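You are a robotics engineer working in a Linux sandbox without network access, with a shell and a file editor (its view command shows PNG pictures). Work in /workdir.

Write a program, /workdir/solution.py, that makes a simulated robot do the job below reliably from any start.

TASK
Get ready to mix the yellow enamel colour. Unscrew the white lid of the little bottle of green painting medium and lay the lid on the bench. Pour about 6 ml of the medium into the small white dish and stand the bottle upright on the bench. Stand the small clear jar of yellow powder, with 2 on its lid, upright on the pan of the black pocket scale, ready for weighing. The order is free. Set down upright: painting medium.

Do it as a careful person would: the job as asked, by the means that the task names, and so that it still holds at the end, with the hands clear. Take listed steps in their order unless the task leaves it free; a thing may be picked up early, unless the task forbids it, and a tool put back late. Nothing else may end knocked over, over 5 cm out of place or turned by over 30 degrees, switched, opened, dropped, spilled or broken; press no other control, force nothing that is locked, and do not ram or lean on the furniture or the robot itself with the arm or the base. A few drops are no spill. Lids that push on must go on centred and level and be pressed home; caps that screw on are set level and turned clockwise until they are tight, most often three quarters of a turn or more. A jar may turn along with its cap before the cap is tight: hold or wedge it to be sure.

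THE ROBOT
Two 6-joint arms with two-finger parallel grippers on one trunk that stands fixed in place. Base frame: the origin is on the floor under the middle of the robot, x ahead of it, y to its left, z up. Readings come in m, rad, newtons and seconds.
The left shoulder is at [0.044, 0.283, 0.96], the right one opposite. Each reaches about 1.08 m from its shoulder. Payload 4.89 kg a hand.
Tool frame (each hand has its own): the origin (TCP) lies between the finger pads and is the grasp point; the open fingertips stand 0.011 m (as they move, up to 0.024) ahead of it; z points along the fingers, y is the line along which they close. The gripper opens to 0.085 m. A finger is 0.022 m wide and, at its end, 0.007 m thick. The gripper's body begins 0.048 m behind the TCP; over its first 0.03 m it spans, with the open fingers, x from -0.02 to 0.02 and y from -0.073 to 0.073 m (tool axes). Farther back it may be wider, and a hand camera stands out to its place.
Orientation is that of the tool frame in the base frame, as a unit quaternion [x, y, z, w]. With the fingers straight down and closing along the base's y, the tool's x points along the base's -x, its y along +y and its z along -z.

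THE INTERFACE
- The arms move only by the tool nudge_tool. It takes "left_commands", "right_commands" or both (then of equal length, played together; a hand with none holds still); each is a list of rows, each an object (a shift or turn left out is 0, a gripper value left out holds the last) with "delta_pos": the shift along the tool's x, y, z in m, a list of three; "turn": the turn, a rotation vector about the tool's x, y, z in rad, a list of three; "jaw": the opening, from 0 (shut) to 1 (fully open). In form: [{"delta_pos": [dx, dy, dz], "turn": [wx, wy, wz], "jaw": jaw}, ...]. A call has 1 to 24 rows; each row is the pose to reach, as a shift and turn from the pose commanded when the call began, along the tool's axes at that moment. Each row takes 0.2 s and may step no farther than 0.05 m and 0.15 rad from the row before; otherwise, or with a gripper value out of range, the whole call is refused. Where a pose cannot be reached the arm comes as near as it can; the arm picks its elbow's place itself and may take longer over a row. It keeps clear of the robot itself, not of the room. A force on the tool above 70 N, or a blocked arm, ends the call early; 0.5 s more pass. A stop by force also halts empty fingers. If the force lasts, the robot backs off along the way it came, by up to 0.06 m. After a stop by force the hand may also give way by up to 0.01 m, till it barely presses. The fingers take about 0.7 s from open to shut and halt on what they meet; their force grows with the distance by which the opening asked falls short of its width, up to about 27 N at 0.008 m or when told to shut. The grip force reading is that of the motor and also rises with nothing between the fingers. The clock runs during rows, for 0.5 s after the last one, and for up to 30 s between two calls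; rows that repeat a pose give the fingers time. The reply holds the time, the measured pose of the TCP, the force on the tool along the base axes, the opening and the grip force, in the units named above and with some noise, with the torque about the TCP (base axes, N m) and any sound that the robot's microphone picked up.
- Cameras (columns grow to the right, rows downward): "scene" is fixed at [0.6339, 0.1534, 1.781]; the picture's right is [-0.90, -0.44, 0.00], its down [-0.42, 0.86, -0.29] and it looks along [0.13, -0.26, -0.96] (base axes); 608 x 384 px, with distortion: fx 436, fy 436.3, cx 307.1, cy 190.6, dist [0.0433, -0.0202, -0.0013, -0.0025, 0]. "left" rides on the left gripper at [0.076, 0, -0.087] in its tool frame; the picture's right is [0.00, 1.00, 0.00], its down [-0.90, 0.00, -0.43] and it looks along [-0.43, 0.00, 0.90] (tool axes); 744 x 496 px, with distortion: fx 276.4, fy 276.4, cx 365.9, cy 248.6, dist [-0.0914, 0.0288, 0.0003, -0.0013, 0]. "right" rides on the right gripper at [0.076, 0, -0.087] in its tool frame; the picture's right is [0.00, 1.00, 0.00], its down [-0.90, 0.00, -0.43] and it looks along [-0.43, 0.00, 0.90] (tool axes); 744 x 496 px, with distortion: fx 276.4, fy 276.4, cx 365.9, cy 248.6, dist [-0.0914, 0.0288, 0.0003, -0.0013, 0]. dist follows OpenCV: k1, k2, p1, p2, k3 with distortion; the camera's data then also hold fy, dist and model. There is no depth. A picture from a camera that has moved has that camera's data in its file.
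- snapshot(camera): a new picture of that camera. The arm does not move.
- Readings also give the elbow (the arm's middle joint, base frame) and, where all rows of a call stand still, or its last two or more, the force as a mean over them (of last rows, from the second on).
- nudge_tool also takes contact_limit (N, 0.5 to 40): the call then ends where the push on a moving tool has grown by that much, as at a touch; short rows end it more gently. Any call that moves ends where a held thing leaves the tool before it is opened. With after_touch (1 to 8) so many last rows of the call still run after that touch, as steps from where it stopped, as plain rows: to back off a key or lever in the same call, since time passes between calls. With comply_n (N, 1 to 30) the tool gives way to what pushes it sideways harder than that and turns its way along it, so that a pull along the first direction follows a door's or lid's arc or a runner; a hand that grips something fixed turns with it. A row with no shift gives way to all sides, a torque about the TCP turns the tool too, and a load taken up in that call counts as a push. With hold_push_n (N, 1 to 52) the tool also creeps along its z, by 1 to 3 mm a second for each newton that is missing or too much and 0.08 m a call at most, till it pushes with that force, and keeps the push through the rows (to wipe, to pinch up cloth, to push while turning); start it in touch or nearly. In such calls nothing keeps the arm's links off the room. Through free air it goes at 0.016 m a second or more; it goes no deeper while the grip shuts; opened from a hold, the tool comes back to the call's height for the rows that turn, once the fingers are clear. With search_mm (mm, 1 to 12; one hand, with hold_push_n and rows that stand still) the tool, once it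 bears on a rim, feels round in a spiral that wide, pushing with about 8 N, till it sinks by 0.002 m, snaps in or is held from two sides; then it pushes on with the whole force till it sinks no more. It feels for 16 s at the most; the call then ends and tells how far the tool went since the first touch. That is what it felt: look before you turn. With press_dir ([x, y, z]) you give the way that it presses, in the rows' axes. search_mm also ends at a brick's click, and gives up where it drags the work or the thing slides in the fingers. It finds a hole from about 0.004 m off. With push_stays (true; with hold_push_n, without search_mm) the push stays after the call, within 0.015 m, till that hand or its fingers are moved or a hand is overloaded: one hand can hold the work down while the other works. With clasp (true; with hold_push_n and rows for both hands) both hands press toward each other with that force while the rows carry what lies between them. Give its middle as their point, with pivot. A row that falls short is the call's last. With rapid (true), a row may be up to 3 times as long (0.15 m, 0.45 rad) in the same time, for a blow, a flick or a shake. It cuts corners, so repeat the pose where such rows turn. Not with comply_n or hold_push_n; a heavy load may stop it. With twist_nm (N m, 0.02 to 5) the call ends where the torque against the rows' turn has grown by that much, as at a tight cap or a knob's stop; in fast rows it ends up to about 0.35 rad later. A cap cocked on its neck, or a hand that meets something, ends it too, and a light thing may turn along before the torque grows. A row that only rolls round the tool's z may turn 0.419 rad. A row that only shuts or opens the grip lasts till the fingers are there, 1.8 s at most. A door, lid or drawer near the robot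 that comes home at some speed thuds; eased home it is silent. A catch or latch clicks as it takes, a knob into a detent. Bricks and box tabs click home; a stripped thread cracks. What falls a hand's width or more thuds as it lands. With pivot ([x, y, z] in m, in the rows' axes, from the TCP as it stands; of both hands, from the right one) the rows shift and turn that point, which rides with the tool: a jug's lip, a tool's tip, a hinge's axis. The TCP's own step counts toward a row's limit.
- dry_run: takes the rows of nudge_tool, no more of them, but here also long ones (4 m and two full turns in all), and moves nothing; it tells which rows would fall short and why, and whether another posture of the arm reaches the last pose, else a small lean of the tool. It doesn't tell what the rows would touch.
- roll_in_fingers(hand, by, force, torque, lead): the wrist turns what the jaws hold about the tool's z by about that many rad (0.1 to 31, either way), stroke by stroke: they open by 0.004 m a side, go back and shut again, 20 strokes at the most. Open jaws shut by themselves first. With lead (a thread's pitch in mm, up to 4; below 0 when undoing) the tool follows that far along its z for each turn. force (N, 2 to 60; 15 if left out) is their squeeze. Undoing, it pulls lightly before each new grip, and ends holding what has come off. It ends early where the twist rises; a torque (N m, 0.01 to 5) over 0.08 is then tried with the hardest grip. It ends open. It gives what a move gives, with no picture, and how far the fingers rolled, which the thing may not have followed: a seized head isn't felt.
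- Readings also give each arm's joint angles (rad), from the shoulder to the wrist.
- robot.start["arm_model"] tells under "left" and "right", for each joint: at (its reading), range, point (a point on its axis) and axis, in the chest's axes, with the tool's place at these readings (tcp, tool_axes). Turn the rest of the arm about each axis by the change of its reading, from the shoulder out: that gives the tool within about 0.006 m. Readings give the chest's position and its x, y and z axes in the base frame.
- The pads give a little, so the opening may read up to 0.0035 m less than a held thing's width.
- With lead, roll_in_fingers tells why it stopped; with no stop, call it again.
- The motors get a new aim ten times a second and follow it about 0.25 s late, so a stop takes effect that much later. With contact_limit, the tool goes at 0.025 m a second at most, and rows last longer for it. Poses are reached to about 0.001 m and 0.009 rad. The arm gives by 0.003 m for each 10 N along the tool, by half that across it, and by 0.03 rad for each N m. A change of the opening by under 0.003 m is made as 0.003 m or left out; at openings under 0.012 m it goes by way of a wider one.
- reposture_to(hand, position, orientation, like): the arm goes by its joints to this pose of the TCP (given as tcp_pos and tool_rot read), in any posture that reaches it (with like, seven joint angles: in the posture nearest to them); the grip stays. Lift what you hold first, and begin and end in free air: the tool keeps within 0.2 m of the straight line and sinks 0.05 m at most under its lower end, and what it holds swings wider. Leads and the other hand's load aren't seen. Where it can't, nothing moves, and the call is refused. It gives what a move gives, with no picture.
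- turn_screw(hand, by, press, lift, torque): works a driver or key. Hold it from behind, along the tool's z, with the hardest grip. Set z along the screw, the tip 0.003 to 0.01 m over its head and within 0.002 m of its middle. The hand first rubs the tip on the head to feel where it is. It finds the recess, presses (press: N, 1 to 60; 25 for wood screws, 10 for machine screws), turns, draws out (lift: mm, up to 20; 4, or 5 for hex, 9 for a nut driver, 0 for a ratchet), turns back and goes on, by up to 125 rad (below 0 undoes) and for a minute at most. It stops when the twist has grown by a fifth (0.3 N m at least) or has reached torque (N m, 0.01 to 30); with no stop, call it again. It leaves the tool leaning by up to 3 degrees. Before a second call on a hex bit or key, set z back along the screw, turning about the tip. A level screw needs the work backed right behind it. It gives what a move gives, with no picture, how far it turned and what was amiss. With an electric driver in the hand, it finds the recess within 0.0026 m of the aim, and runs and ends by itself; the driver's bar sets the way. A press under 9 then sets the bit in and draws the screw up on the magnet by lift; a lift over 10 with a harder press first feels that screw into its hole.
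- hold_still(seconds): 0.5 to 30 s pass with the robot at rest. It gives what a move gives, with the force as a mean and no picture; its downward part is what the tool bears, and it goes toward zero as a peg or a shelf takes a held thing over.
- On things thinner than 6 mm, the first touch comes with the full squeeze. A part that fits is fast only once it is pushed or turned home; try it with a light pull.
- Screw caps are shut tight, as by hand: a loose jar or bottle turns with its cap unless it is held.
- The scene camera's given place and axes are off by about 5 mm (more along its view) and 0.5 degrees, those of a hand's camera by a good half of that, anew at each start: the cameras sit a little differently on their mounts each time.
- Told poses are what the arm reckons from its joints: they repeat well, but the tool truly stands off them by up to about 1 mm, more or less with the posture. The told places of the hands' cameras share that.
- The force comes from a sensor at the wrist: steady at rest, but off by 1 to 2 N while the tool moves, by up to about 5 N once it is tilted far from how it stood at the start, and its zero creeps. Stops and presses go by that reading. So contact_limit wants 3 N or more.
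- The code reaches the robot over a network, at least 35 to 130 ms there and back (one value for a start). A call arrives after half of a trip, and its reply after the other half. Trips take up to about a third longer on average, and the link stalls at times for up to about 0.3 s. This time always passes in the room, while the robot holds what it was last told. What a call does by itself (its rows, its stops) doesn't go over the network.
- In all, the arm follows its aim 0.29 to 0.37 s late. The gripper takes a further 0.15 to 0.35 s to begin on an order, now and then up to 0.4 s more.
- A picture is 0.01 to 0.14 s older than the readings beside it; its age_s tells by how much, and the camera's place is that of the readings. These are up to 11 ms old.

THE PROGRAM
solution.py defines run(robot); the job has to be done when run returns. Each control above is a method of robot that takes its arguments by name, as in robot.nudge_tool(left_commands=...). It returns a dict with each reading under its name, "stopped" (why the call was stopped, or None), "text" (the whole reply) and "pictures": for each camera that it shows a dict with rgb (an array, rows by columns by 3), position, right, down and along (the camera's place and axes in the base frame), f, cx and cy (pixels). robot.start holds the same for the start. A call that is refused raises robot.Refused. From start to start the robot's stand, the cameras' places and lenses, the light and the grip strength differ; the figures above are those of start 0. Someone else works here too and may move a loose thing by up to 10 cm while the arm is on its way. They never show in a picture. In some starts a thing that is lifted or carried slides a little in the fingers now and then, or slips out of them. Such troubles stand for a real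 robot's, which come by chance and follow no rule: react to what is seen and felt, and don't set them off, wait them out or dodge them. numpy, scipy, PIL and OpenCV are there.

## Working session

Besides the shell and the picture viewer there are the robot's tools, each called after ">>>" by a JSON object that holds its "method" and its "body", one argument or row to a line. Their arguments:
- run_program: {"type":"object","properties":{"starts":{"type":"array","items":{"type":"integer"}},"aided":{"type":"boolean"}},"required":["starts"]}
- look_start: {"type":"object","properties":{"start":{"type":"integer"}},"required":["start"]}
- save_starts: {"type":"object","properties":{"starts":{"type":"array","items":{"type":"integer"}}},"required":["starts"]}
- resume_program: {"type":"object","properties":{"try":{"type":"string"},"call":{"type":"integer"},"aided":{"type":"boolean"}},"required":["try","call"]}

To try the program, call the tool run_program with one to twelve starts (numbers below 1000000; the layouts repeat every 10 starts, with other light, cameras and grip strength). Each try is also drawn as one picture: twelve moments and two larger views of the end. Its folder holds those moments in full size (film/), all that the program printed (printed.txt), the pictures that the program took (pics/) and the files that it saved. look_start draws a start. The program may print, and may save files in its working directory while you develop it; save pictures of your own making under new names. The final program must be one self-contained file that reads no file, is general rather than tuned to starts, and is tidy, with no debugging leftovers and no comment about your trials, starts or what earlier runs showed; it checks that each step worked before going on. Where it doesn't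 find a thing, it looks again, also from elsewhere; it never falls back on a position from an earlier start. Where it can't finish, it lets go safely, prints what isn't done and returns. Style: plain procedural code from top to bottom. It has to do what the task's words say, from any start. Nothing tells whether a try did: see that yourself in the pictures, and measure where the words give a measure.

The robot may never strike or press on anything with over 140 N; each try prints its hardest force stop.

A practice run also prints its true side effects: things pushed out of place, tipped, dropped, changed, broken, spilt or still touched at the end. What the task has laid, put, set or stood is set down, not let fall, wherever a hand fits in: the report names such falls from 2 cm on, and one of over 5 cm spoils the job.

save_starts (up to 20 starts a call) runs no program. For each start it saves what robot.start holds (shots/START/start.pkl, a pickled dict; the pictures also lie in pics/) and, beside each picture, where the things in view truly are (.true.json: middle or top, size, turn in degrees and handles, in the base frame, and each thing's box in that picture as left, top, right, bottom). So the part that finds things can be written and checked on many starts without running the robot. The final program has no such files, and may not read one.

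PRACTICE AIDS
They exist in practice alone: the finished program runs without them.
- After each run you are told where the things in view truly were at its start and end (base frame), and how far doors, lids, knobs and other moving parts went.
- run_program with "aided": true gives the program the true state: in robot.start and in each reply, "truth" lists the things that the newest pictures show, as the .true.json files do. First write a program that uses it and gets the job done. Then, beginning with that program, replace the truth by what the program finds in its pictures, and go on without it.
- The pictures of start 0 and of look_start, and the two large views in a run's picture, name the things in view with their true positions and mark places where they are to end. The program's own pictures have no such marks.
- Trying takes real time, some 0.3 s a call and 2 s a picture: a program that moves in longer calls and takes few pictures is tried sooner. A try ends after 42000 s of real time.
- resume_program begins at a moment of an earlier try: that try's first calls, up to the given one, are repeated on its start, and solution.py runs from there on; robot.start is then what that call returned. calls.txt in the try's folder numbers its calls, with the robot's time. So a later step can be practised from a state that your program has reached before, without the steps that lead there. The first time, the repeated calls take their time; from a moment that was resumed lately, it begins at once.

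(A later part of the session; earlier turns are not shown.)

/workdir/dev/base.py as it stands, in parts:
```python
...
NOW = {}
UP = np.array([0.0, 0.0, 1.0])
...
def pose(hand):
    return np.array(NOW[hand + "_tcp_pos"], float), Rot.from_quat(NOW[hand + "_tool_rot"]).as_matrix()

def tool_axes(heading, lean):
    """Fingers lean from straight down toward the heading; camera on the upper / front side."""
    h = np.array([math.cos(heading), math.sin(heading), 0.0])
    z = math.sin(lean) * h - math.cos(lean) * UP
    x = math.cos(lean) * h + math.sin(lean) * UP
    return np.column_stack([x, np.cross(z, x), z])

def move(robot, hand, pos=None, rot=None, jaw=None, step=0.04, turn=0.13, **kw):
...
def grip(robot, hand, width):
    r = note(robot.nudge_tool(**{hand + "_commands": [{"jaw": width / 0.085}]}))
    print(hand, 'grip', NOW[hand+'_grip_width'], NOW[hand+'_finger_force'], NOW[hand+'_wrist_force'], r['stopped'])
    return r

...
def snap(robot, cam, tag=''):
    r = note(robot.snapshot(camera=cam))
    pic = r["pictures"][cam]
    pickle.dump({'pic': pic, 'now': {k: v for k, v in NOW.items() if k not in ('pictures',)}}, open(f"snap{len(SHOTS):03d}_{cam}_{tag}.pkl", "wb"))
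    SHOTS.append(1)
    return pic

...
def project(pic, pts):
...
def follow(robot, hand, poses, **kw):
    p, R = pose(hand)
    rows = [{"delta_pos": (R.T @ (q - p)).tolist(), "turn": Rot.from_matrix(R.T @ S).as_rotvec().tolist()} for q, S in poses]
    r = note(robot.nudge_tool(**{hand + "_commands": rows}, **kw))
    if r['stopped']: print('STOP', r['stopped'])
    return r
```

View /workdir/pics/m.png

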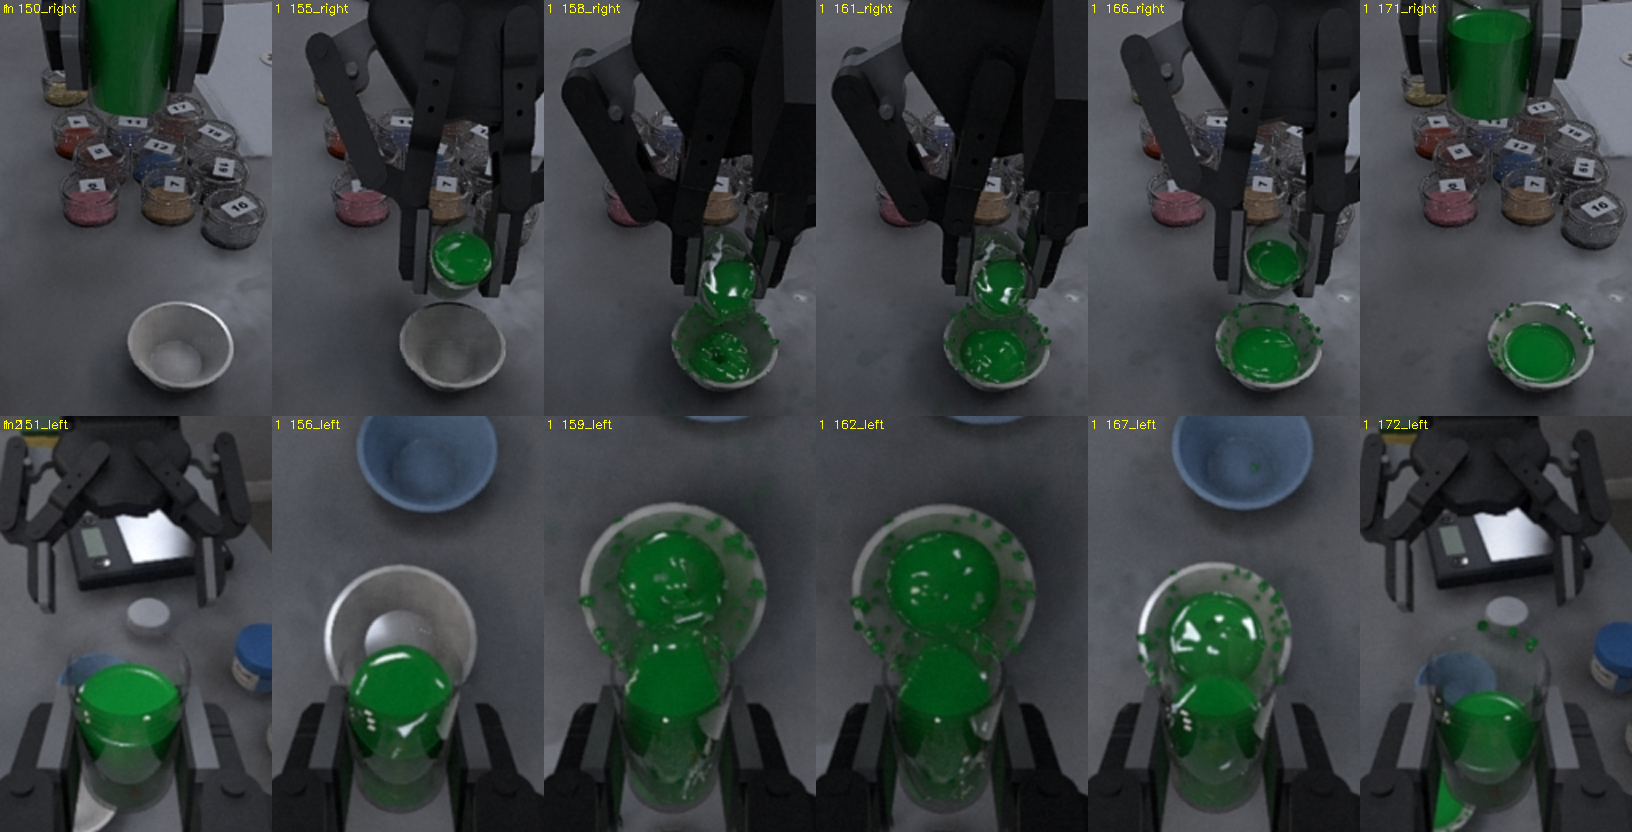

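```bash
cd /workdir/dev; cat > meas.py <<'EOF'
from base import *
import glob,sys
from scipy.optimize import least_squares
np.set_printoptions(precision=4,suppress=True,linewidth=150)
ANG=np.linspace(0,2*np.pi,72,endpoint=False)
def circle(c,r): return np.asarray(c)+r*np.c_[np.cos(ANG),np.sin(ANG),0*ANG]
def green_outline(pic, near, rad=90, S=4):
    u,v=project(pic,near).round().astype(int)
    x0,y0=max(0,u-rad),max(0,v-rad)
    im=pic['rgb'][y0:v+rad,x0:u+rad].astype(np.float32)
    g=im[...,1]-0.5*(im[...,0]+im[...,2])
    g=cv2.resize(g,None,fx=S,fy=S,interpolation=cv2.INTER_CUBIC)
    mx=cv2.dilate(cv2.GaussianBlur(g,(0,0),3),np.ones((21,21)))
    m=((g>0.5*mx)&(g>14)).astype(np.uint8)
    m=cv2.morphologyEx(m,cv2.MORPH_OPEN,cv2.getStructuringElement(2,(17,17)))
    cs,_=cv2.findContours(m,0,1)
    c=max(cs,key=lambda c: cv2.pointPolygonTest(cv2.convexHull(c),(float((u-x0)*S),float((v-y0)*S)),True))
    return (c[::6,0]+0.5)/S-0.5+[x0,y0]
def hull_dist(poly,pts):
    h=cv2.convexHull(poly.astype(np.float32),returnPoints=False)[:,0]
    a=poly[h]; e=np.roll(a,-1,0)-a; n=np.c_[e[:,1],-e[:,0]]/np.linalg.norm(e,axis=1)[:,None]
    return ((pts[:,None]-a)*n).sum(-1).max(1)
def fit_col(f):
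    d=pickle.load(open(f,'rb')); pic=d['pic']; n=d['now']
    p=np.array(n['left_tcp_pos']); R=Rot.from_quat(n['left_tool_rot']).as_matrix()
    foot=p+0.011*R[:,2]-0.02*UP
    pts=green_outline(pic,foot+0.015*UP); pts=pts[pts[:,1]>2]
    def res(x):
        c=foot+[x[0],x[1],0]
        return np.r_[hull_dist(project(pic,np.r_[circle(c+x[2]*UP,x[4]),circle(c+x[3]*UP,x[4])]),pts),x[:2]/0.001]
    s=least_squares(res,[0,0,0.002,0.03,0.0125],loss='cauchy',f_scale=0.5,x_scale=0.001,diff_step=None)
    print(f.split('/')[-1],(s.x*1000).round(2),'h',round(1000*(s.x[3]-s.x[2]),2),'V',round(np.pi*s.x[4]**2*(s.x[3]-s.x[2])*1e6,2),np.median(abs(s.fun)).round(2))
def fit_pool(fs,D):
    ds=[pickle.load(open(f,'rb'))['pic'] for f in fs]
    P=[green_outline(p,D+0.01*UP) for p in ds]
    def res(x):
        return np.concatenate([hull_dist(project(p,circle(D+x[:3],x[3])),q) for p,q in zip(ds,P)]+[x[:2]/0.001])
    s=least_squares(res,[0,0,0.01,0.017],loss='cauchy',f_scale=0.5,x_scale=0.001)
    print('pool',[f.split('/')[-1] for f in fs],(s.x*1000).round(2),np.median(abs(s.fun)).round(2))
if __name__=='__main__':
    for f in sorted(glob.glob('../runs/006_start1/snap00[345]_right*'))+sorted(glob.glob('../runs/007_start1/*right_before*'))+glob.glob('../runs/007_start1/*right_after*'): fit_col(f)
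    fit_pool(glob.glob('../runs/007_start1/*right_after*'),np.array([0.75,-0.11,0.8]))
    fit_pool(glob.glob('../runs/006_start1/*right_b70*'),np.array([0.75,-0.11,0.8]))
    fit_pool(glob.glob('../runs/006_start1/*left_b70*'),np.array([0.75,-0.11,0.8]))
    # dish overlays
    D=np.array([0.75,-0.11,0.8]); ims=[]
    for f in glob.glob('../runs/007_start1/*right_before*')+glob.glob('../runs/006_start1/*left_b45*')+glob.glob('../runs/002_start1/snap004*'):
        pic=pickle.load(open(f,'rb'))['pic']
        for z in (0.02,0.002):
            g=np.linspace(-0.03,0.03,301); X,Y=np.meshgrid(g,g)
            px=project(pic,D+np.stack([X,Y,0*X+z],-1)).astype(np.float32)
            im=cv2.remap(pic['rgb'][...,::-1],px[...,0],px[...,1],cv2.INTER_CUBIC)
            im=cv2.normalize(im,None,0,255,cv2.NORM_MINMAX)
            for r in ((25,23) if z>0.01 else (12,14)):
                for a in ANG[::3]: cv2.circle(im,(int(round(150+5*r*np.cos(a))),int(round(150+5*r*np.sin(a)))),1,(0,0,255),-1)
            ims.append(im)
    cv2.imwrite('../pics/m.png',np.hstack(ims))
EOF
python3 meas.py
```

```text
snap003_right_.pkl [ 2.02 -0.   -2.16 31.97 12.09] h 34.13 V 15.69 0.43
snap004_right_.pkl [ 1.23 -0.   -3.36 31.22 12.12] h 34.59 V 15.95 0.37
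snap005_right_.pkl [ 1.26 -0.   -3.58 43.16 11.97] h 46.74 V 21.06 0.15
snap000_right_before.pkl [  1.51  -0.03  -3.58 103.03  12.14] h 106.6 V 49.38 0.18
snap010_right_after.pkl [  1.26  -0.04  -3.67 109.85  12.07] h 113.51 V 51.98 0.48
pool ['snap010_right_after.pkl'] [ 1.65 -0.07  7.61 17.7 ] 0.39
pool ['snap038_right_b70.pkl'] [ 1.16 -0.08  5.61 16.72] 0.27
pool ['snap039_left_b70.pkl'] [ 0.61 -0.06 10.93 16.54] 0.24
```

View /workdir/pics/m.png

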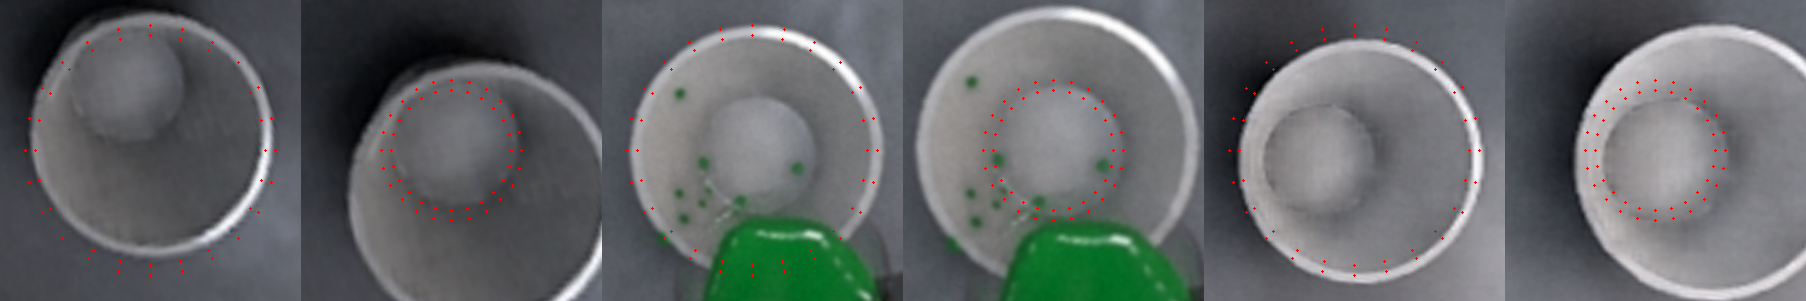

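```bash
cd /workdir/dev; cat > e7.py <<'EOF'
LAST = {}
def T(name):
    return LAST[name]
def watch(tag):
    for t in NOW.get('truth') or []:
        n = t['name']
        if n == 'jar lid': continue
        c = t.get('centre', t.get('top'))
        if n in LAST:
            o = LAST[n].get('centre', LAST[n].get('top'))
            if np.abs(np.array(c) - o).max() > 0.0015 or abs(t.get('tilt', 0) - LAST[n].get('tilt', 0)) > 1:
                rel = {h: (pose(h)[1].T @ (np.array(c) - pose(h)[0]) * 1000).round().tolist() for h in ('left', 'right') if np.linalg.norm(pose(h)[0] - c) < 0.06}
                print('  MOVED', NOW['t'], tag, n, c, t.get('tilt'), t.get('yaw'), rel)
        LAST[n] = t
_note = note
def note(r):
    _note(r); watch(''); return r
def foot(name):
    t = T(name); c = np.array(t.get('centre', t.get('top')))
    if 'centre' in t: c[2] = 0.8
    return c
DOWN = tool_axes(math.pi, 0)
def carry_jar(robot, hand, dest):
    for attempt in range(3):
        move(robot, hand, foot('yellow powder jar') + [0, 0, 0.12], DOWN, jaw=0.65)
        snap(robot, hand, 'jarhigh')
        move(robot, hand, foot('yellow powder jar') + [0, 0, 0.06], DOWN)
        snap(robot, hand, 'jarnear')
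        J = foot('yellow powder jar')
        move(robot, hand, J + [0, 0, 0.05], DOWN)
        move(robot, hand, J + [0, 0, 0.0255], DOWN, contact_limit=6)
        snap(robot, hand, 'jaraxis')
        grip(robot, hand, 0)
        move(robot, hand, J + [0, 0, 0.09], DOWN, step=0.02)
        snap(robot, hand, 'jarheld')
        if NOW[hand + '_grip_width'] > 0.02:
            move(robot, hand, dest() * [1, 1, 0] + [0, 0, 0.89], DOWN, step=0.025)
            snap(robot, hand, 'jarover')
        if NOW[hand + '_grip_width'] > 0.02:
            P = dest()
            move(robot, hand, P + [0, 0, 0.037], DOWN, step=0.02)
            move(robot, hand, P + [0, 0, 0.023], DOWN, step=0.001, contact_limit=3)
        ok = NOW[hand + '_grip_width'] > 0.02
        grip(robot, hand, 0.055)
        move(robot, hand, pose(hand)[0] * [1, 1, 0] + [0, 0, 0.93], DOWN)
        snap(robot, hand, 'jarset')
        if ok: return
def run(robot):
    note(robot.start)
    for hand, s in (('right', -1), ('left', 1)):
        for k, (P, hd, ln) in enumerate([((0.76, 0.16, 1.04), 180, 0), ((0.72, 0.08, 1.02), 135, 10), ((0.70, 0.10, 1.0), 90, 25), ((0.70, 0.2, 1.0), 180, -15), ((0.74, 0.2, 1.0), 235, 20), ((0.74, 0.24, 0.98), 270, 55)]):
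            move(robot, hand, np.array(P) * [1, s, 1], tool_axes(s * math.radians(hd), math.radians(ln)))
            snap(robot, hand, f'survey{k}')
        move(robot, hand, [0.6, s * 0.3, 1.08], DOWN)
    carry_jar(robot, 'left', lambda: foot('work bench') + [-0.14, -0.255, 0])
    move(robot, 'left', [0.6, 0.3, 1.08], DOWN)
    carry_jar(robot, 'right', lambda: foot('scale pan'))
    move(robot, 'right', foot('white mixing dish') + [0, 0, 0.13], DOWN); snap(robot, 'right', 'dish')
    move(robot, 'right', [0.6, -0.3, 1.08], DOWN)
    move(robot, 'left', foot('painting medium bottle') + [0, 0, 0.13], DOWN); snap(robot, 'left', 'bottletop')
    hd = math.radians(-103)
    R0 = tool_axes(hd, math.radians(69))
    G = lambda: foot('painting medium bottle') + [0, 0, 0.020] - 0.014 * R0[:, 2]
    move(robot, 'left', G() - 0.06 * R0[:, 2] + 0.1 * UP, R0, jaw=0.56); snap(robot, 'left', 'bottlefar')
    move(robot, 'left', G() - 0.06 * R0[:, 2], R0); snap(robot, 'left', 'bottlenear')
    B = foot('painting medium bottle')
    move(robot, 'left', G() - 0.05 * R0[:, 2], R0)
    move(robot, 'left', G(), R0, contact_limit=6)
    snap(robot, 'left', 'bottlein')
    grip(robot, 'left', 0)
    p, R0 = pose('left')
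    snap(robot, 'left', 'bottleheld')
    move(robot, 'right', B + [0, -0.1, 0.18], tool_axes(hd, 0), jaw=0.5)
    move(robot, 'right', B + [0, 0.0, 0.10], None); snap(robot, 'right', 'lidtop')
    z = 0.065
    for k in range(14):
        move(robot, 'right', B + [0, 0.0, z], tool_axes(hd - 0.5, 0))
        grip(robot, 'right', 0)
        z += 0.0025 / 6.28
        move(robot, 'right', B + [0, 0.0, z], tool_axes(hd + 0.5, 0))
        if k >= 5:
            r = move(robot, 'right', B + [0, 0.0, z + 0.008], None, step=0.0007, contact_limit=5)
            if not r['stopped']: break
        grip(robot, 'right', 0.04)
    print('strokes', k + 1)
    move(robot, 'right', B + [0, 0.0, 0.09], None, step=0.01)
    L = foot('work bench') + [-0.155, -0.44, 0]
    move(robot, 'right', L + [0, 0, 0.08], tool_axes(-math.pi / 2, 0), step=0.025); snap(robot, 'right', 'lidheld')
    move(robot, 'right', L + [0, 0, 0.034], None)
    move(robot, 'right', L + [0, 0, 0.018], None, step=0.001, contact_limit=3)
    grip(robot, 'right', 0.045)
    move(robot, 'right', L + [0, 0, 0.12], None); snap(robot, 'right', 'lidset')
    move(robot, 'right', L + [-0.03, 0, 0.17], DOWN, jaw=1)
    move(robot, 'right', B + [-0.02, -0.1, 0.15], tool_axes(math.radians(88), math.radians(65)))
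    move(robot, 'right', B + [-0.02, -0.07, 0.07], None)
    def level(tag):
        move(robot, 'left', p + [0, 0, 0.07], R0, step=0.01)
        note(robot.hold_still(seconds=1.5))
        snap(robot, 'right', tag); snap(robot, 'left', tag)
    snap(robot, 'right', 'standing'); snap(robot, 'left', 'standing')
    level('before')
    view = pose('right')
    D = foot('white mixing dish')
    move(robot, 'right', D + [-0.07, -0.10, 0.08], tool_axes(math.radians(80), math.radians(50)))
    hp = math.radians(-100)
    h = np.array([math.cos(hp), math.sin(hp), 0]); ax = np.cross(UP, h)
    R1 = Rot.from_rotvec(UP * (hp - hd + math.radians(18 if D[0] > 0.82 else 0))).as_matrix() @ R0
    mouth = R0.T @ (B + 0.05 * UP - p)
    S = 0.002; GAP = 0.003 + (0.002 if D[0] > 0.82 else 0)
    def at(deg, lift=0):
        th = math.radians(deg)
        Q = Rot.from_rotvec(ax * th).as_matrix()
        along = min(0.05, (0.025 + S) / max(math.sin(th), 1e-3))
        z = max(0.02 + along * math.cos(th) + GAP, 0.05 * math.cos(th) + 0.004)
        return D + S * h + UP * (z + lift) - Q @ (R1 @ mouth + 0.014 * h), Q @ R1
    move(robot, 'left', *at(0, 0.03), step=0.012, turn=0.05)
    snap(robot, 'left', 'overdish'); D = foot('white mixing dish')
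    move(robot, 'left', *at(0, 0.03), step=0.012)
    follow(robot, 'left', [at(a, 0.03 * (1 - a / 30)) for a in np.linspace(0, 30, 13)[1:]])
    snap(robot, 'right', 'p30'); snap(robot, 'left', 'p30')
    follow(robot, 'left', [at(x) for x in np.r_[np.linspace(30, 69, 20)[1:], [69] * 5]])
    snap(robot, 'left', 'p69')
    follow(robot, 'left', [at(x) for x in np.linspace(69, 35, 9)[1:]])
    follow(robot, 'left', [at(a, 0.03 * (1 - a / 35)) for a in np.linspace(35, 0, 10)[1:]])
    move(robot, 'left', p + [0, 0, 0.07], R0, step=0.012, turn=0.05)
    snap(robot, 'right', 'pool')
    move(robot, 'right', *view)
    level('after')
    move(robot, 'left', p + [0, 0, 0.012], R0, step=0.01)
    move(robot, 'left', p - [0, 0, 0.003], R0, step=0.001, contact_limit=3)
    snap(robot, 'right', 'stood'); snap(robot, 'left', 'stood')
    grip(robot, 'left', 0.048)
    move(robot, 'left', p - 0.06 * R0[:, 2], R0, step=0.015)
    snap(robot, 'left', 'free')
    move(robot, 'left', p - 0.06 * R0[:, 2] + [0, 0.1, 0.15], R0)
    move(robot, 'right', D + [0, -0.06, 0.13], tool_axes(math.radians(90), math.radians(25))); snap(robot, 'right', 'pooltop')
    print('END' + '.' * 2000)
EOF
cat base.py e7.py > ../solution.py
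```

```text
(no output)
```

>>> {"method": "run_program", "body": {
  "starts": [0,2,3,4],
  "aided": true
}}

```text
start 0: the program ran to its end; ended at 224 s after 152 calls; force stops 0; side effects: none; picture: runs/008_start0/film.png
truly, at the start (base frame, m): painting medium bottle middle [0.75, 0.03, 0.825], turned -90.0 degrees; white mixing dish middle [0.85, -0.11, 0.81], turned -90.0 degrees; work bench top [0.93, 0.2, 0.8], turned -90.0 degrees; yellow powder jar middle [0.831, 0.167, 0.809], turned -90.0 degrees; scale pan top [0.735, -0.33, 0.819], turned -90.0 degrees; sky blue paint pot lid middle [0.715, -0.172, 0.827], turned -90.0 degrees; leaf green paint pot lid middle [0.715, -0.116, 0.827], turned -90.0 degrees; sky blue paint pot middle [0.715, -0.172, 0.815], turned -90.0 degrees; leaf green paint pot middle [0.715, -0.116, 0.815], turned -90.0 degrees; mixing spatula middle [0.668, 0.097, 0.804], turned -92.0 degrees; red paint pot lid middle [0.715, -0.06, 0.827], turned -90.0 degrees; powder spoon middle [0.7, 0.101, 0.803], turned -86.0 degrees; pocket scale middle [0.755, -0.33, 0.809], turned -90.0 degrees; red paint pot middle [0.715, -0.06, 0.815], turned -90.0 degrees; scale tare key middle [0.801, -0.298, 0.815], slid to -0.0 (shut 0.0, open 0.002); blue mixing dish middle [0.825, -0.175, 0.81], turned -90.0 degrees
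truly, at the end (base frame, m): painting medium bottle middle [0.75, 0.03, 0.825], turned -90.0 degrees; white mixing dish middle [0.85, -0.11, 0.81], turned -90.0 degrees; work bench top [0.93, 0.2, 0.8], turned -90.0 degrees; yellow powder jar middle [0.736, -0.33, 0.828], turned -90.0 degrees; scale pan top [0.735, -0.33, 0.819], turned -90.0 degrees; blue mixing dish middle [0.825, -0.175, 0.81], turned -90.0 degrees; rinse water tub middle [0.97, -0.145, 0.844], turned -90.0 degrees; painting medium bottle lid middle [0.775, -0.24, 0.805], turned -65.0 degrees; sky blue paint pot lid middle [0.715, -0.172, 0.827], turned -90.0 degrees; leaf green paint pot lid middle [0.715, -0.116, 0.827], turned -90.0 degrees; scale tare key middle [0.801, -0.298, 0.815], slid to -0.0 (shut 0.0, open 0.002); sky blue paint pot middle [0.715, -0.172, 0.815], turned -90.0 degrees; leaf green paint pot middle [0.715, -0.116, 0.815], turned -90.0 degrees; jar lid middle [0.909, -0.019, 0.815], turned -90.0 degrees; red paint pot lid middle [0.715, -0.06, 0.827], turned -90.0 degrees; grey powder jar middle [0.909, -0.019, 0.809], turned -90.0 degrees
truly, parts that move: scale tare key slides from 0 (shut) to 2 (open) mm: -0 at the start, -0 to -0 on the way, -0 at the end; scale power key slides from 0 (shut) to 2 (open) mm: -0 at the start, -0 to -0 on the way, -0 at the end; timer start key slides from 0 (shut) to 2 (open) mm: -0 at the start, -0 to -0 on the way, -0 at the end; timer dial turns from 0 (shut) to 300 (open) degrees: 0 at the start, 0 to 0 on the way, 0 at the end
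 1.073] [0.6, 1.4, 1.5] 0.0272
left grip 0.0488 0.0 [0.4, 1.3, 1.0] None
left at [0.7651 0.0984 0.8464] err [-0.      0.0006 -0.0001] 0.0063 [-0.044, 0.944, 0.0, 1.222, 1.553, 0.447, 0.913] [0.4, 1.5, 1.3] 0.0488
left at [0.7644 0.1981 0.9966] err [-0.0007  0.0003  0.0001] 0.0059 [-0.178, 0.766, 0.0, 1.096, 1.075, 0.529, 0.712] [0.1, 1.4, 1.7] 0.0488
right at [ 0.8499 -0.1692  0.9295] err [-0.0001  0.0008 -0.0005] 0.0029 [0.017, 0.829, 0.0, 1.0, 1.836, 1.131, 1.592] [-0.8, -1.0, 0.0] 0.0848
END.............................................................................................................................................................................................................................................................................................................................................................................................................................................................................................................................................................................................................................................................................................................................................................................................................................................................................................................................................................................................................................................................................................................................................................................................................................................................................................................................................................................................................................................................................................................................................................................................................................................................................................................................................................................................................................................................................................................................................................................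...................................................................................................

start 2: the program ran to its end; ended at 228 s after 152 calls; force stops 0; side effects: none; picture: runs/008_start2/film.png
truly, at the start (base frame, m): painting medium bottle middle [0.7, 0.08, 0.825], turned -90.0 degrees; white mixing dish middle [0.8, -0.06, 0.81], turned -90.0 degrees; work bench top [0.88, 0.25, 0.8], turned -90.0 degrees; yellow powder jar middle [0.781, 0.217, 0.809], turned -90.0 degrees; scale pan top [0.685, -0.28, 0.819], turned -90.0 degrees; sky blue paint pot lid middle [0.665, -0.122, 0.827], turned -90.0 degrees; leaf green paint pot lid middle [0.665, -0.066, 0.827], turned -90.0 degrees; sky blue paint pot middle [0.665, -0.122, 0.815], turned -90.0 degrees; leaf green paint pot middle [0.665, -0.066, 0.815], turned -90.0 degrees; red paint pot lid middle [0.665, -0.01, 0.827], turned -90.0 degrees; red paint pot middle [0.665, -0.01, 0.815], turned -90.0 degrees; mixing spatula middle [0.618, 0.148, 0.804], turned -92.0 degrees; pocket scale middle [0.705, -0.28, 0.809], turned -90.0 degrees; painting medium bottle lid middle [0.7, 0.08, 0.846], turned -90.0 degrees; powder spoon middle [0.65, 0.151, 0.803], turned -86.0 degrees; scale tare key middle [0.751, -0.248, 0.815], slid to -0.0 (shut 0.0, open 0.002)
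truly, at the end (base frame, m): painting medium bottle middle [0.7, 0.08, 0.825], turned -91.0 degrees; white mixing dish middle [0.8, -0.06, 0.81], turned -90.0 degrees; work bench top [0.88, 0.25, 0.8], turned -90.0 degrees; scale pan top [0.685, -0.28, 0.819], turned -90.0 degrees; blue mixing dish middle [0.775, -0.125, 0.81], turned -90.0 degrees; rinse water tub middle [0.92, -0.095, 0.844], turned -90.0 degrees; painting medium bottle lid middle [0.725, -0.19, 0.805], turned -65.0 degrees; sky blue paint pot lid middle [0.665, -0.122, 0.827], turned -90.0 degrees; leaf green paint pot lid middle [0.665, -0.066, 0.827], turned -90.0 degrees; sky blue paint pot middle [0.665, -0.122, 0.815], turned -90.0 degrees; leaf green paint pot middle [0.665, -0.066, 0.815], turned -90.0 degrees; jar lid middle [0.86, 0.032, 0.815], turned -90.0 degrees; red paint pot lid middle [0.665, -0.01, 0.827], turned -90.0 degrees; grey powder jar middle [0.859, 0.031, 0.809], turned -90.0 degrees; red paint pot middle [0.665, -0.01, 0.815], turned -90.0 degrees; jar lid middle [0.827, 0.059, 0.815], turned -90.0 degrees
truly, parts that move: scale tare key slides from 0 (shut) to 2 (open) mm: -0 at the start, -0 to -0 on the way, -0 at the end; scale power key slides from 0 (shut) to 2 (open) mm: -0 at the start, -0 to -0 on the way, -0 at the end; timer start key slides from 0 (shut) to 2 (open) mm: -0 at the start, -0 to -0 on the way, -0 at the end; timer dial turns from 0 (shut) to 300 (open) degrees: 0 at the start, 0 to 0 on the way, 0 at the end
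916] [2.4, 1.4, -0.4] 0.0273
left grip 0.0484 0.1 [1.9, 1.3, 0.0] None
left at [0.7151 0.1473 0.8458] err [-0.0001 -0.0001 -0.0002] 0.0072 [-0.115, 0.841, 0.0, 1.403, 1.508, 0.501, 0.773] [1.8, 1.1, -0.3] 0.0484
left at [0.7147 0.2478 0.9957] err [-0.0005  0.0004 -0.0003] 0.0035 [-0.258, 0.668, 0.0, 1.251, 1.031, 0.597, 0.586] [2.5, 1.0, -0.9] 0.0484
right at [ 0.7998 -0.1208  0.9302] err [-0.0002 -0.0008  0.0002] 0.0001 [0.084, 0.731, 0.0, 1.178, 1.951, 1.136, 1.665] [1.1, 1.1, 0.5] 0.0848
END.............................................................................................................................................................................................................................................................................................................................................................................................................................................................................................................................................................................................................................................................................................................................................................................................................................................................................................................................................................................................................................................................................................................................................................................................................................................................................................................................................................................................................................................................................................................................................................................................................................................................................................................................................................................................................................................................................................................................................................................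...................................................................................................

start 3: the program ran to its end; ended at 233 s after 152 calls; force stops 0; side effects: none; picture: runs/008_start3/film.png
truly, at the start (base frame, m): painting medium bottle middle [0.75, 0.03, 0.825], turned -90.0 degrees; white mixing dish middle [0.85, -0.11, 0.81], turned -90.0 degrees; work bench top [0.93, 0.2, 0.8], turned -90.0 degrees; yellow powder jar middle [0.831, 0.167, 0.809], turned -90.0 degrees; scale pan top [0.735, -0.33, 0.819], turned -90.0 degrees; clear flux jar lid middle [0.84, 0.515, 0.839], turned -90.0 degrees; mixing spatula middle [0.668, 0.097, 0.804], turned -92.0 degrees; powder spoon middle [0.7, 0.101, 0.803], turned -86.0 degrees; fine brush middle [0.885, 0.386, 0.803], turned -63.0 degrees; jar lid middle [0.831, 0.167, 0.815], turned -90.0 degrees; clear flux jar middle [0.84, 0.515, 0.821], turned -90.0 degrees; jar lid middle [0.911, 0.212, 0.815], turned -90.0 degrees; eraser middle [0.915, 0.462, 0.805], turned -28.0 degrees; sky blue paint pot lid middle [0.715, -0.172, 0.827], turned -90.0 degrees; cobalt blue powder jar middle [0.911, 0.212, 0.809], turned -90.0 degrees; steel burnisher middle [0.732, 0.599, 0.808], turned -80.0 degrees
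truly, at the end (base frame, m): painting medium bottle middle [0.75, 0.03, 0.825], turned -91.0 degrees; white mixing dish middle [0.85, -0.11, 0.81], turned -90.0 degrees; work bench top [0.93, 0.2, 0.8], turned -90.0 degrees; blue mixing dish middle [0.825, -0.175, 0.81], turned -90.0 degrees; rinse water tub middle [0.97, -0.145, 0.844], turned -90.0 degrees; painting medium bottle lid middle [0.775, -0.24, 0.805], turned -66.0 degrees; sky blue paint pot lid middle [0.715, -0.172, 0.827], turned -90.0 degrees; leaf green paint pot lid middle [0.715, -0.116, 0.827], turned -90.0 degrees; scale tare key middle [0.801, -0.298, 0.815], slid to -0.0 (shut 0.0, open 0.002); sky blue paint pot middle [0.715, -0.172, 0.815], turned -90.0 degrees; leaf green paint pot middle [0.715, -0.116, 0.815], turned -90.0 degrees; jar lid middle [0.909, -0.019, 0.815], turned -90.0 degrees; red paint pot lid middle [0.715, -0.06, 0.827], turned -90.0 degrees; grey powder jar middle [0.909, -0.019, 0.809], turned -90.0 degrees; red paint pot middle [0.715, -0.06, 0.815], turned -90.0 degrees; jar lid middle [0.877, 0.009, 0.815], turned -90.0 degrees
truly, parts that move: scale tare key slides from 0 (shut) to 2 (open) mm: -0 at the start, -0 to -0 on the way, -0 at the end; scale power key slides from 0 (shut) to 2 (open) mm: -0 at the start, -0 to -0 on the way, -0 at the end; timer start key slides from 0 (shut) to 2 (open) mm: -0 at the start, -0 to -0 on the way, -0 at the end; timer dial turns from 0 (shut) to 300 (open) degrees: 0 at the start, 0 to 0 on the way, 0 at the end
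.066] [0.3, 1.1, -1.6] 0.0276
left grip 0.0488 0.0 [0.2, 1.4, -2.1] None
left at [0.7653 0.0972 0.8463] err [-0.0002  0.0002 -0.0001] 0.0035 [-0.04, 0.942, 0.0, 1.22, 1.566, 0.459, 0.923] [0.2, 0.8, -2.1] 0.0488
left at [0.7652 0.1975 0.9959] err [-0.0003  0.0005 -0.0005] 0.0062 [-0.175, 0.775, 0.0, 1.079, 1.063, 0.539, 0.703] [0.5, 1.1, -1.9] 0.0488
right at [ 0.8497 -0.1702  0.9305] err [-0.0003 -0.0002  0.0005] 0.0044 [0.016, 0.826, 0.0, 1.002, 1.836, 1.131, 1.588] [0.5, 1.7, 0.7] 0.0848
END.............................................................................................................................................................................................................................................................................................................................................................................................................................................................................................................................................................................................................................................................................................................................................................................................................................................................................................................................................................................................................................................................................................................................................................................................................................................................................................................................................................................................................................................................................................................................................................................................................................................................................................................................................................................................................................................................................................................................................................................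...................................................................................................

start 4: the program ran to its end; ended at 222 s after 152 calls; force stops 0; side effects: none; picture: runs/008_start4/film.png
truly, at the start (base frame, m): painting medium bottle middle [0.65, 0.03, 0.825], turned -90.0 degrees; white mixing dish middle [0.75, -0.11, 0.81], turned -90.0 degrees; work bench top [0.83, 0.2, 0.8], turned -90.0 degrees; yellow powder jar middle [0.731, 0.167, 0.809], turned -90.0 degrees; scale pan top [0.635, -0.33, 0.819], turned -90.0 degrees; sky blue paint pot lid middle [0.615, -0.172, 0.827], turned -90.0 degrees; pocket scale middle [0.655, -0.33, 0.809], turned -90.0 degrees; sky blue paint pot middle [0.615, -0.172, 0.815], turned -90.0 degrees; scale tare key middle [0.701, -0.298, 0.815], slid to -0.0 (shut 0.0, open 0.002); leaf green paint pot lid middle [0.615, -0.116, 0.827], turned -90.0 degrees; jar lid middle [0.731, 0.167, 0.815], turned -90.0 degrees; scale power key middle [0.701, -0.362, 0.815], slid to -0.0 (shut 0.0, open 0.002); leaf green paint pot middle [0.615, -0.116, 0.815], turned -90.0 degrees; powder spoon middle [0.6, 0.101, 0.803], turned -86.0 degrees; blue mixing dish middle [0.725, -0.175, 0.81], turned -90.0 degrees; mixing spatula middle [0.568, 0.097, 0.804], turned -92.0 degrees
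truly, at the end (base frame, m): painting medium bottle middle [0.649, 0.031, 0.825], turned -91.0 degrees; white mixing dish middle [0.75, -0.11, 0.81], turned -90.0 degrees; work bench top [0.83, 0.2, 0.8], turned -90.0 degrees; blue mixing dish middle [0.725, -0.175, 0.81], turned -90.0 degrees; rinse water tub middle [0.87, -0.145, 0.844], turned -90.0 degrees; painting medium bottle lid middle [0.675, -0.24, 0.805], turned -65.0 degrees; sky blue paint pot lid middle [0.615, -0.172, 0.827], turned -90.0 degrees; leaf green paint pot lid middle [0.615, -0.116, 0.827], turned -90.0 degrees; scale tare key middle [0.701, -0.298, 0.815], slid to -0.0 (shut 0.0, open 0.002); sky blue paint pot middle [0.615, -0.172, 0.815], turned -90.0 degrees; leaf green paint pot middle [0.615, -0.116, 0.815], turned -90.0 degrees; jar lid middle [0.809, -0.019, 0.815], turned -90.0 degrees; red paint pot lid middle [0.615, -0.06, 0.827], turned -90.0 degrees; grey powder jar middle [0.809, -0.019, 0.809], turned -90.0 degrees; red paint pot middle [0.615, -0.06, 0.815], turned -90.0 degrees; jar lid middle [0.777, 0.009, 0.815], turned -90.0 degrees
truly, parts that move: scale tare key slides from 0 (shut) to 2 (open) mm: -0 at the start, -0 to -0 on the way, -0 at the end; scale power key slides from 0 (shut) to 2 (open) mm: -0 at the start, -0 to -0 on the way, -0 at the end; timer start key slides from 0 (shut) to 2 (open) mm: -0 at the start, -0 to -0 on the way, -0 at the end; timer dial turns from 0 (shut) to 300 (open) degrees: 0 at the start, 0 to 0 on the way, 0 at the end
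065] [1.2, 2.5, -2.9] 0.0273
left grip 0.0484 0.0 [1.5, 2.7, -3.3] None
left at [0.665  0.0978 0.8471] err [-0.0003 -0.0001  0.0003] 0.0048 [-0.047, 0.756, 0.0, 1.597, 1.738, 0.463, 0.904] [1.1, 2.6, -3.2] 0.0484
left at [0.6656 0.1977 0.997 ] err [ 0.0003 -0.0002  0.0002] 0.0 [-0.202, 0.545, 0.0, 1.464, 1.183, 0.559, 0.663] [1.2, 2.8, -3.3] 0.0484
right at [ 0.7497 -0.1705  0.9305] err [-0.0003 -0.0005  0.0005] 0.0048 [0.019, 0.592, 0.0, 1.408, 2.005, 1.136, 1.588] [0.3, -0.2, -0.2] 0.0847
END.............................................................................................................................................................................................................................................................................................................................................................................................................................................................................................................................................................................................................................................................................................................................................................................................................................................................................................................................................................................................................................................................................................................................................................................................................................................................................................................................................................................................................................................................................................................................................................................................................................................................................................................................................................................................................................................................................................................................................................................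...................................................................................................
```

```bash
cd /workdir; for s in 0 2 3 4; do echo == $s; grep -E "strokes" runs/008_start$s/printed.txt; grep STOP runs/008_start$s/printed.txt | cut -c1-140 | sed 's/the force on the tool changed by as much as was asked//; s/; the commanded.*//' | tr '\n' ';'; echo; done; grep MOVED runs/008_start3/printed.txt | cut -c9-150; cd dev; python3 -c "
from meas import *
for s in (0,2,3,4):
    for t in ('before','after'): fit_col(glob.glob(f'../runs/008_start{s}/*right_{t}*')[0])
"; cd ..; cat > dev/tagm.py <<'EOF'
#!/usr/bin/env python3
# tagm.py out cols scale crop globs...   (pickled snapshots)
import sys, cv2, numpy as np, glob, pickle
out, cols, scale, crop = sys.argv[1], int(sys.argv[2]), float(sys.argv[3]), sys.argv[4]
ims=[]
for f in sys.argv[5:]:
    im=pickle.load(open(f,'rb'))['pic']['rgb'][...,::-1].copy()
    if crop!='-':
        x0,y0,x1,y1=map(int,crop.split(',')); im=im[y0:y1,x0:x1]
    im=cv2.resize(im,None,fx=scale,fy=scale,interpolation=cv2.INTER_CUBIC if scale>=1 else cv2.INTER_AREA)
    parts=f.split('/')
    cv2.putText(im,parts[-2].split('start')[-1]+' '+parts[-1][4:-4],(2,12),0,0.4,(0,255,255),1)
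    ims.append(im)
h=max(i.shape[0] for i in ims); w=max(i.shape[1] for i in ims)
rows=(len(ims)+cols-1)//cols
M=np.zeros((rows*h,cols*w,3),np.uint8)
for k,i in enumerate(ims): M[k//cols*h:k//cols*h+i.shape[0],k%cols*w:k%cols*w+i.shape[1]]=i
cv2.imwrite('/workdir/pics/'+out,M)
EOF
chmod +x dev/tagm.py; dev/tagm.py m.png 4 2 280,150,460,310 runs/008_start*/*pooltop* runs/008_start*/*left_jarnear* runs/008_start*/*left_p69*
```

```text
== 0
strokes 7
STOP stopped in row 15 (left hand): ;STOP stopped in row 15 (right hand): ;STOP stopped in row 8 (right hand): ;STOP stopped in row 14 (right hand): ;STOP stopped in row 16 (left hand): ;
== 2
strokes 7
STOP stopped in row 15 (left hand): ;STOP stopped in row 14 (right hand): ;STOP stopped in row 8 (right hand): ;STOP stopped in row 14 (right hand): ;STOP stopped in row 15 (left hand): ;
== 3
strokes 7
STOP stopped in row 15 (left hand): ;STOP stopped in row 14 (right hand): ;STOP stopped in row 7 (right hand): ;STOP stopped in row 15 (right hand): ;STOP stopped in row 16 (left hand): ;
== 4
strokes 7
STOP stopped in row 14 (left hand): ;STOP stopped in row 15 (right hand): ;STOP stopped in row 7 (right hand): ;STOP stopped in row 14 (right hand): ;STOP stopped in row 16 (left hand): ;
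48.1  yellow powder jar [0.831, 0.168, 0.873] 0 -90.0 {'left': [-0.0, 0.0, 17.0]}
51.0  yellow powder jar [0.79, -0.055, 0.872] 1 -90.0 {'left': [-1.0, 0.0, 17.0]}
52.5  yellow powder jar [0.791, -0.054, 0.82] 0 -90.0 {'left': [-1.0, 0.0, 17.0]}
56.1  yellow powder jar [0.791, -0.055, 0.809] 0 -90.0 {'left': [-1.0, 0.0, 17.0]}
73.0  yellow powder jar [0.791, -0.055, 0.873] 1 -90.0 {'right': [-0.0, 0.0, 16.0]}
76.3  yellow powder jar [0.734, -0.33, 0.873] 0 -90.0 {'right': [0.0, -0.0, 17.0]}
77.5  yellow powder jar [0.735, -0.33, 0.839] 0 -89.0 {'right': [1.0, 0.0, 17.0]}
81.1  yellow powder jar [0.735, -0.329, 0.828] 0 -90.0 {'right': [0.0, 1.0, 17.0]}
155.4  painting medium bottle [0.75, 0.03, 0.827] 0 -90.0 {'left': [5.0, 0.0, 12.0], 'right': [0.0, 0.0, 42.0]}
155.4  painting medium bottle lid [0.75, 0.03, 0.851] 0 -108.0 {'left': [28.0, 0.0, 3.0], 'right': [0.0, 0.0, 18.0]}
165.8  painting medium bottle lid [0.75, 0.03, 0.859] 0 -51.0 {'left': [36.0, 0.0, 0.0], 'right': [0.0, 0.0, 16.0]}
167.0  painting medium bottle lid [0.75, 0.029, 0.874] 0 -51.0 {'left': [50.0, -0.0, -4.0], 'right': [0.0, -0.0, 16.0]}
169.9  painting medium bottle lid [0.775, -0.239, 0.864] 1 -66.0 {'right': [-0.0, -0.0, 17.0]}
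171.2  painting medium bottle lid [0.775, -0.24, 0.817] 1 -66.0 {'right': [0.0, 0.0, 17.0]}
174.8  painting medium bottle lid [0.775, -0.24, 0.807] 1 -66.0 {'right': [-0.0, 0.0, 16.0]}
176.1  painting medium bottle lid [0.775, -0.24, 0.805] 0 -66.0 {'right': [-0.0, 0.0, 18.0]}
188.4  painting medium bottle [0.749, 0.029, 0.895] 0 -90.0 {'left': [5.0, 0.0, 13.0]}
196.1  painting medium bottle [0.851, -0.099, 0.88] 0 -70.0 {'left': [5.0, 0.0, 12.0]}
200.3  painting medium bottle [0.854, -0.088, 0.852] 30 -66.0 {'left': [5.0, -0.0, 13.0]}
206.0  painting medium bottle [0.855, -0.084, 0.839] 69 -41.0 {'left': [5.0, 0.0, 13.0]}
208.5  painting medium bottle [0.854, -0.086, 0.851] 35 -64.0 {'left': [5.0, 1.0, 11.0]}
211.1  painting medium bottle [0.852, -0.098, 0.88] 0 -69.0 {'left': [5.0, -0.0, 12.0]}
214.6  painting medium bottle [0.75, 0.03, 0.895] 1 -90.0 {'left': [5.0, -0.0, 12.0]}
221.7  painting medium bottle [0.75, 0.029, 0.837] 0 -90.0 {'left': [5.0, 0.0, 12.0]}
225.5  painting medium bottle [0.75, 0.03, 0.825] 0 -91.0 {'left': [5.0, -0.0, 12.0]}
snap035_right_before.pkl [ 2.09 -0.02  0.4  34.74 12.15] h 34.34 V 15.92 0.41
snap042_right_after.pkl [ 1.69 -0.03  0.03 20.67 11.83] h 20.64 V 9.08 0.23
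snap035_right_before.pkl [-0.39  0.04  1.02 35.82 12.19] h 34.8 V 16.25 0.55
snap042_right_after.pkl [-0.22  0.03 -0.58 20.04 11.28] h 20.62 V 8.24 0.3
snap035_right_before.pkl [ 1.07 -0.04  1.68 36.66 12.24] h 34.98 V 16.46 0.55
snap042_right_after.pkl [ 1.14 -0.04  1.11 21.97 11.54] h 20.85 V 8.72 0.32
snap035_right_before.pkl [-0.73  0.04 -5.43 29.37 12.36] h 34.8 V 16.71 0.42
snap042_right_after.pkl [-0.8   0.04 -6.7  93.41 11.25] h 100.11 V 39.82 0.84
```

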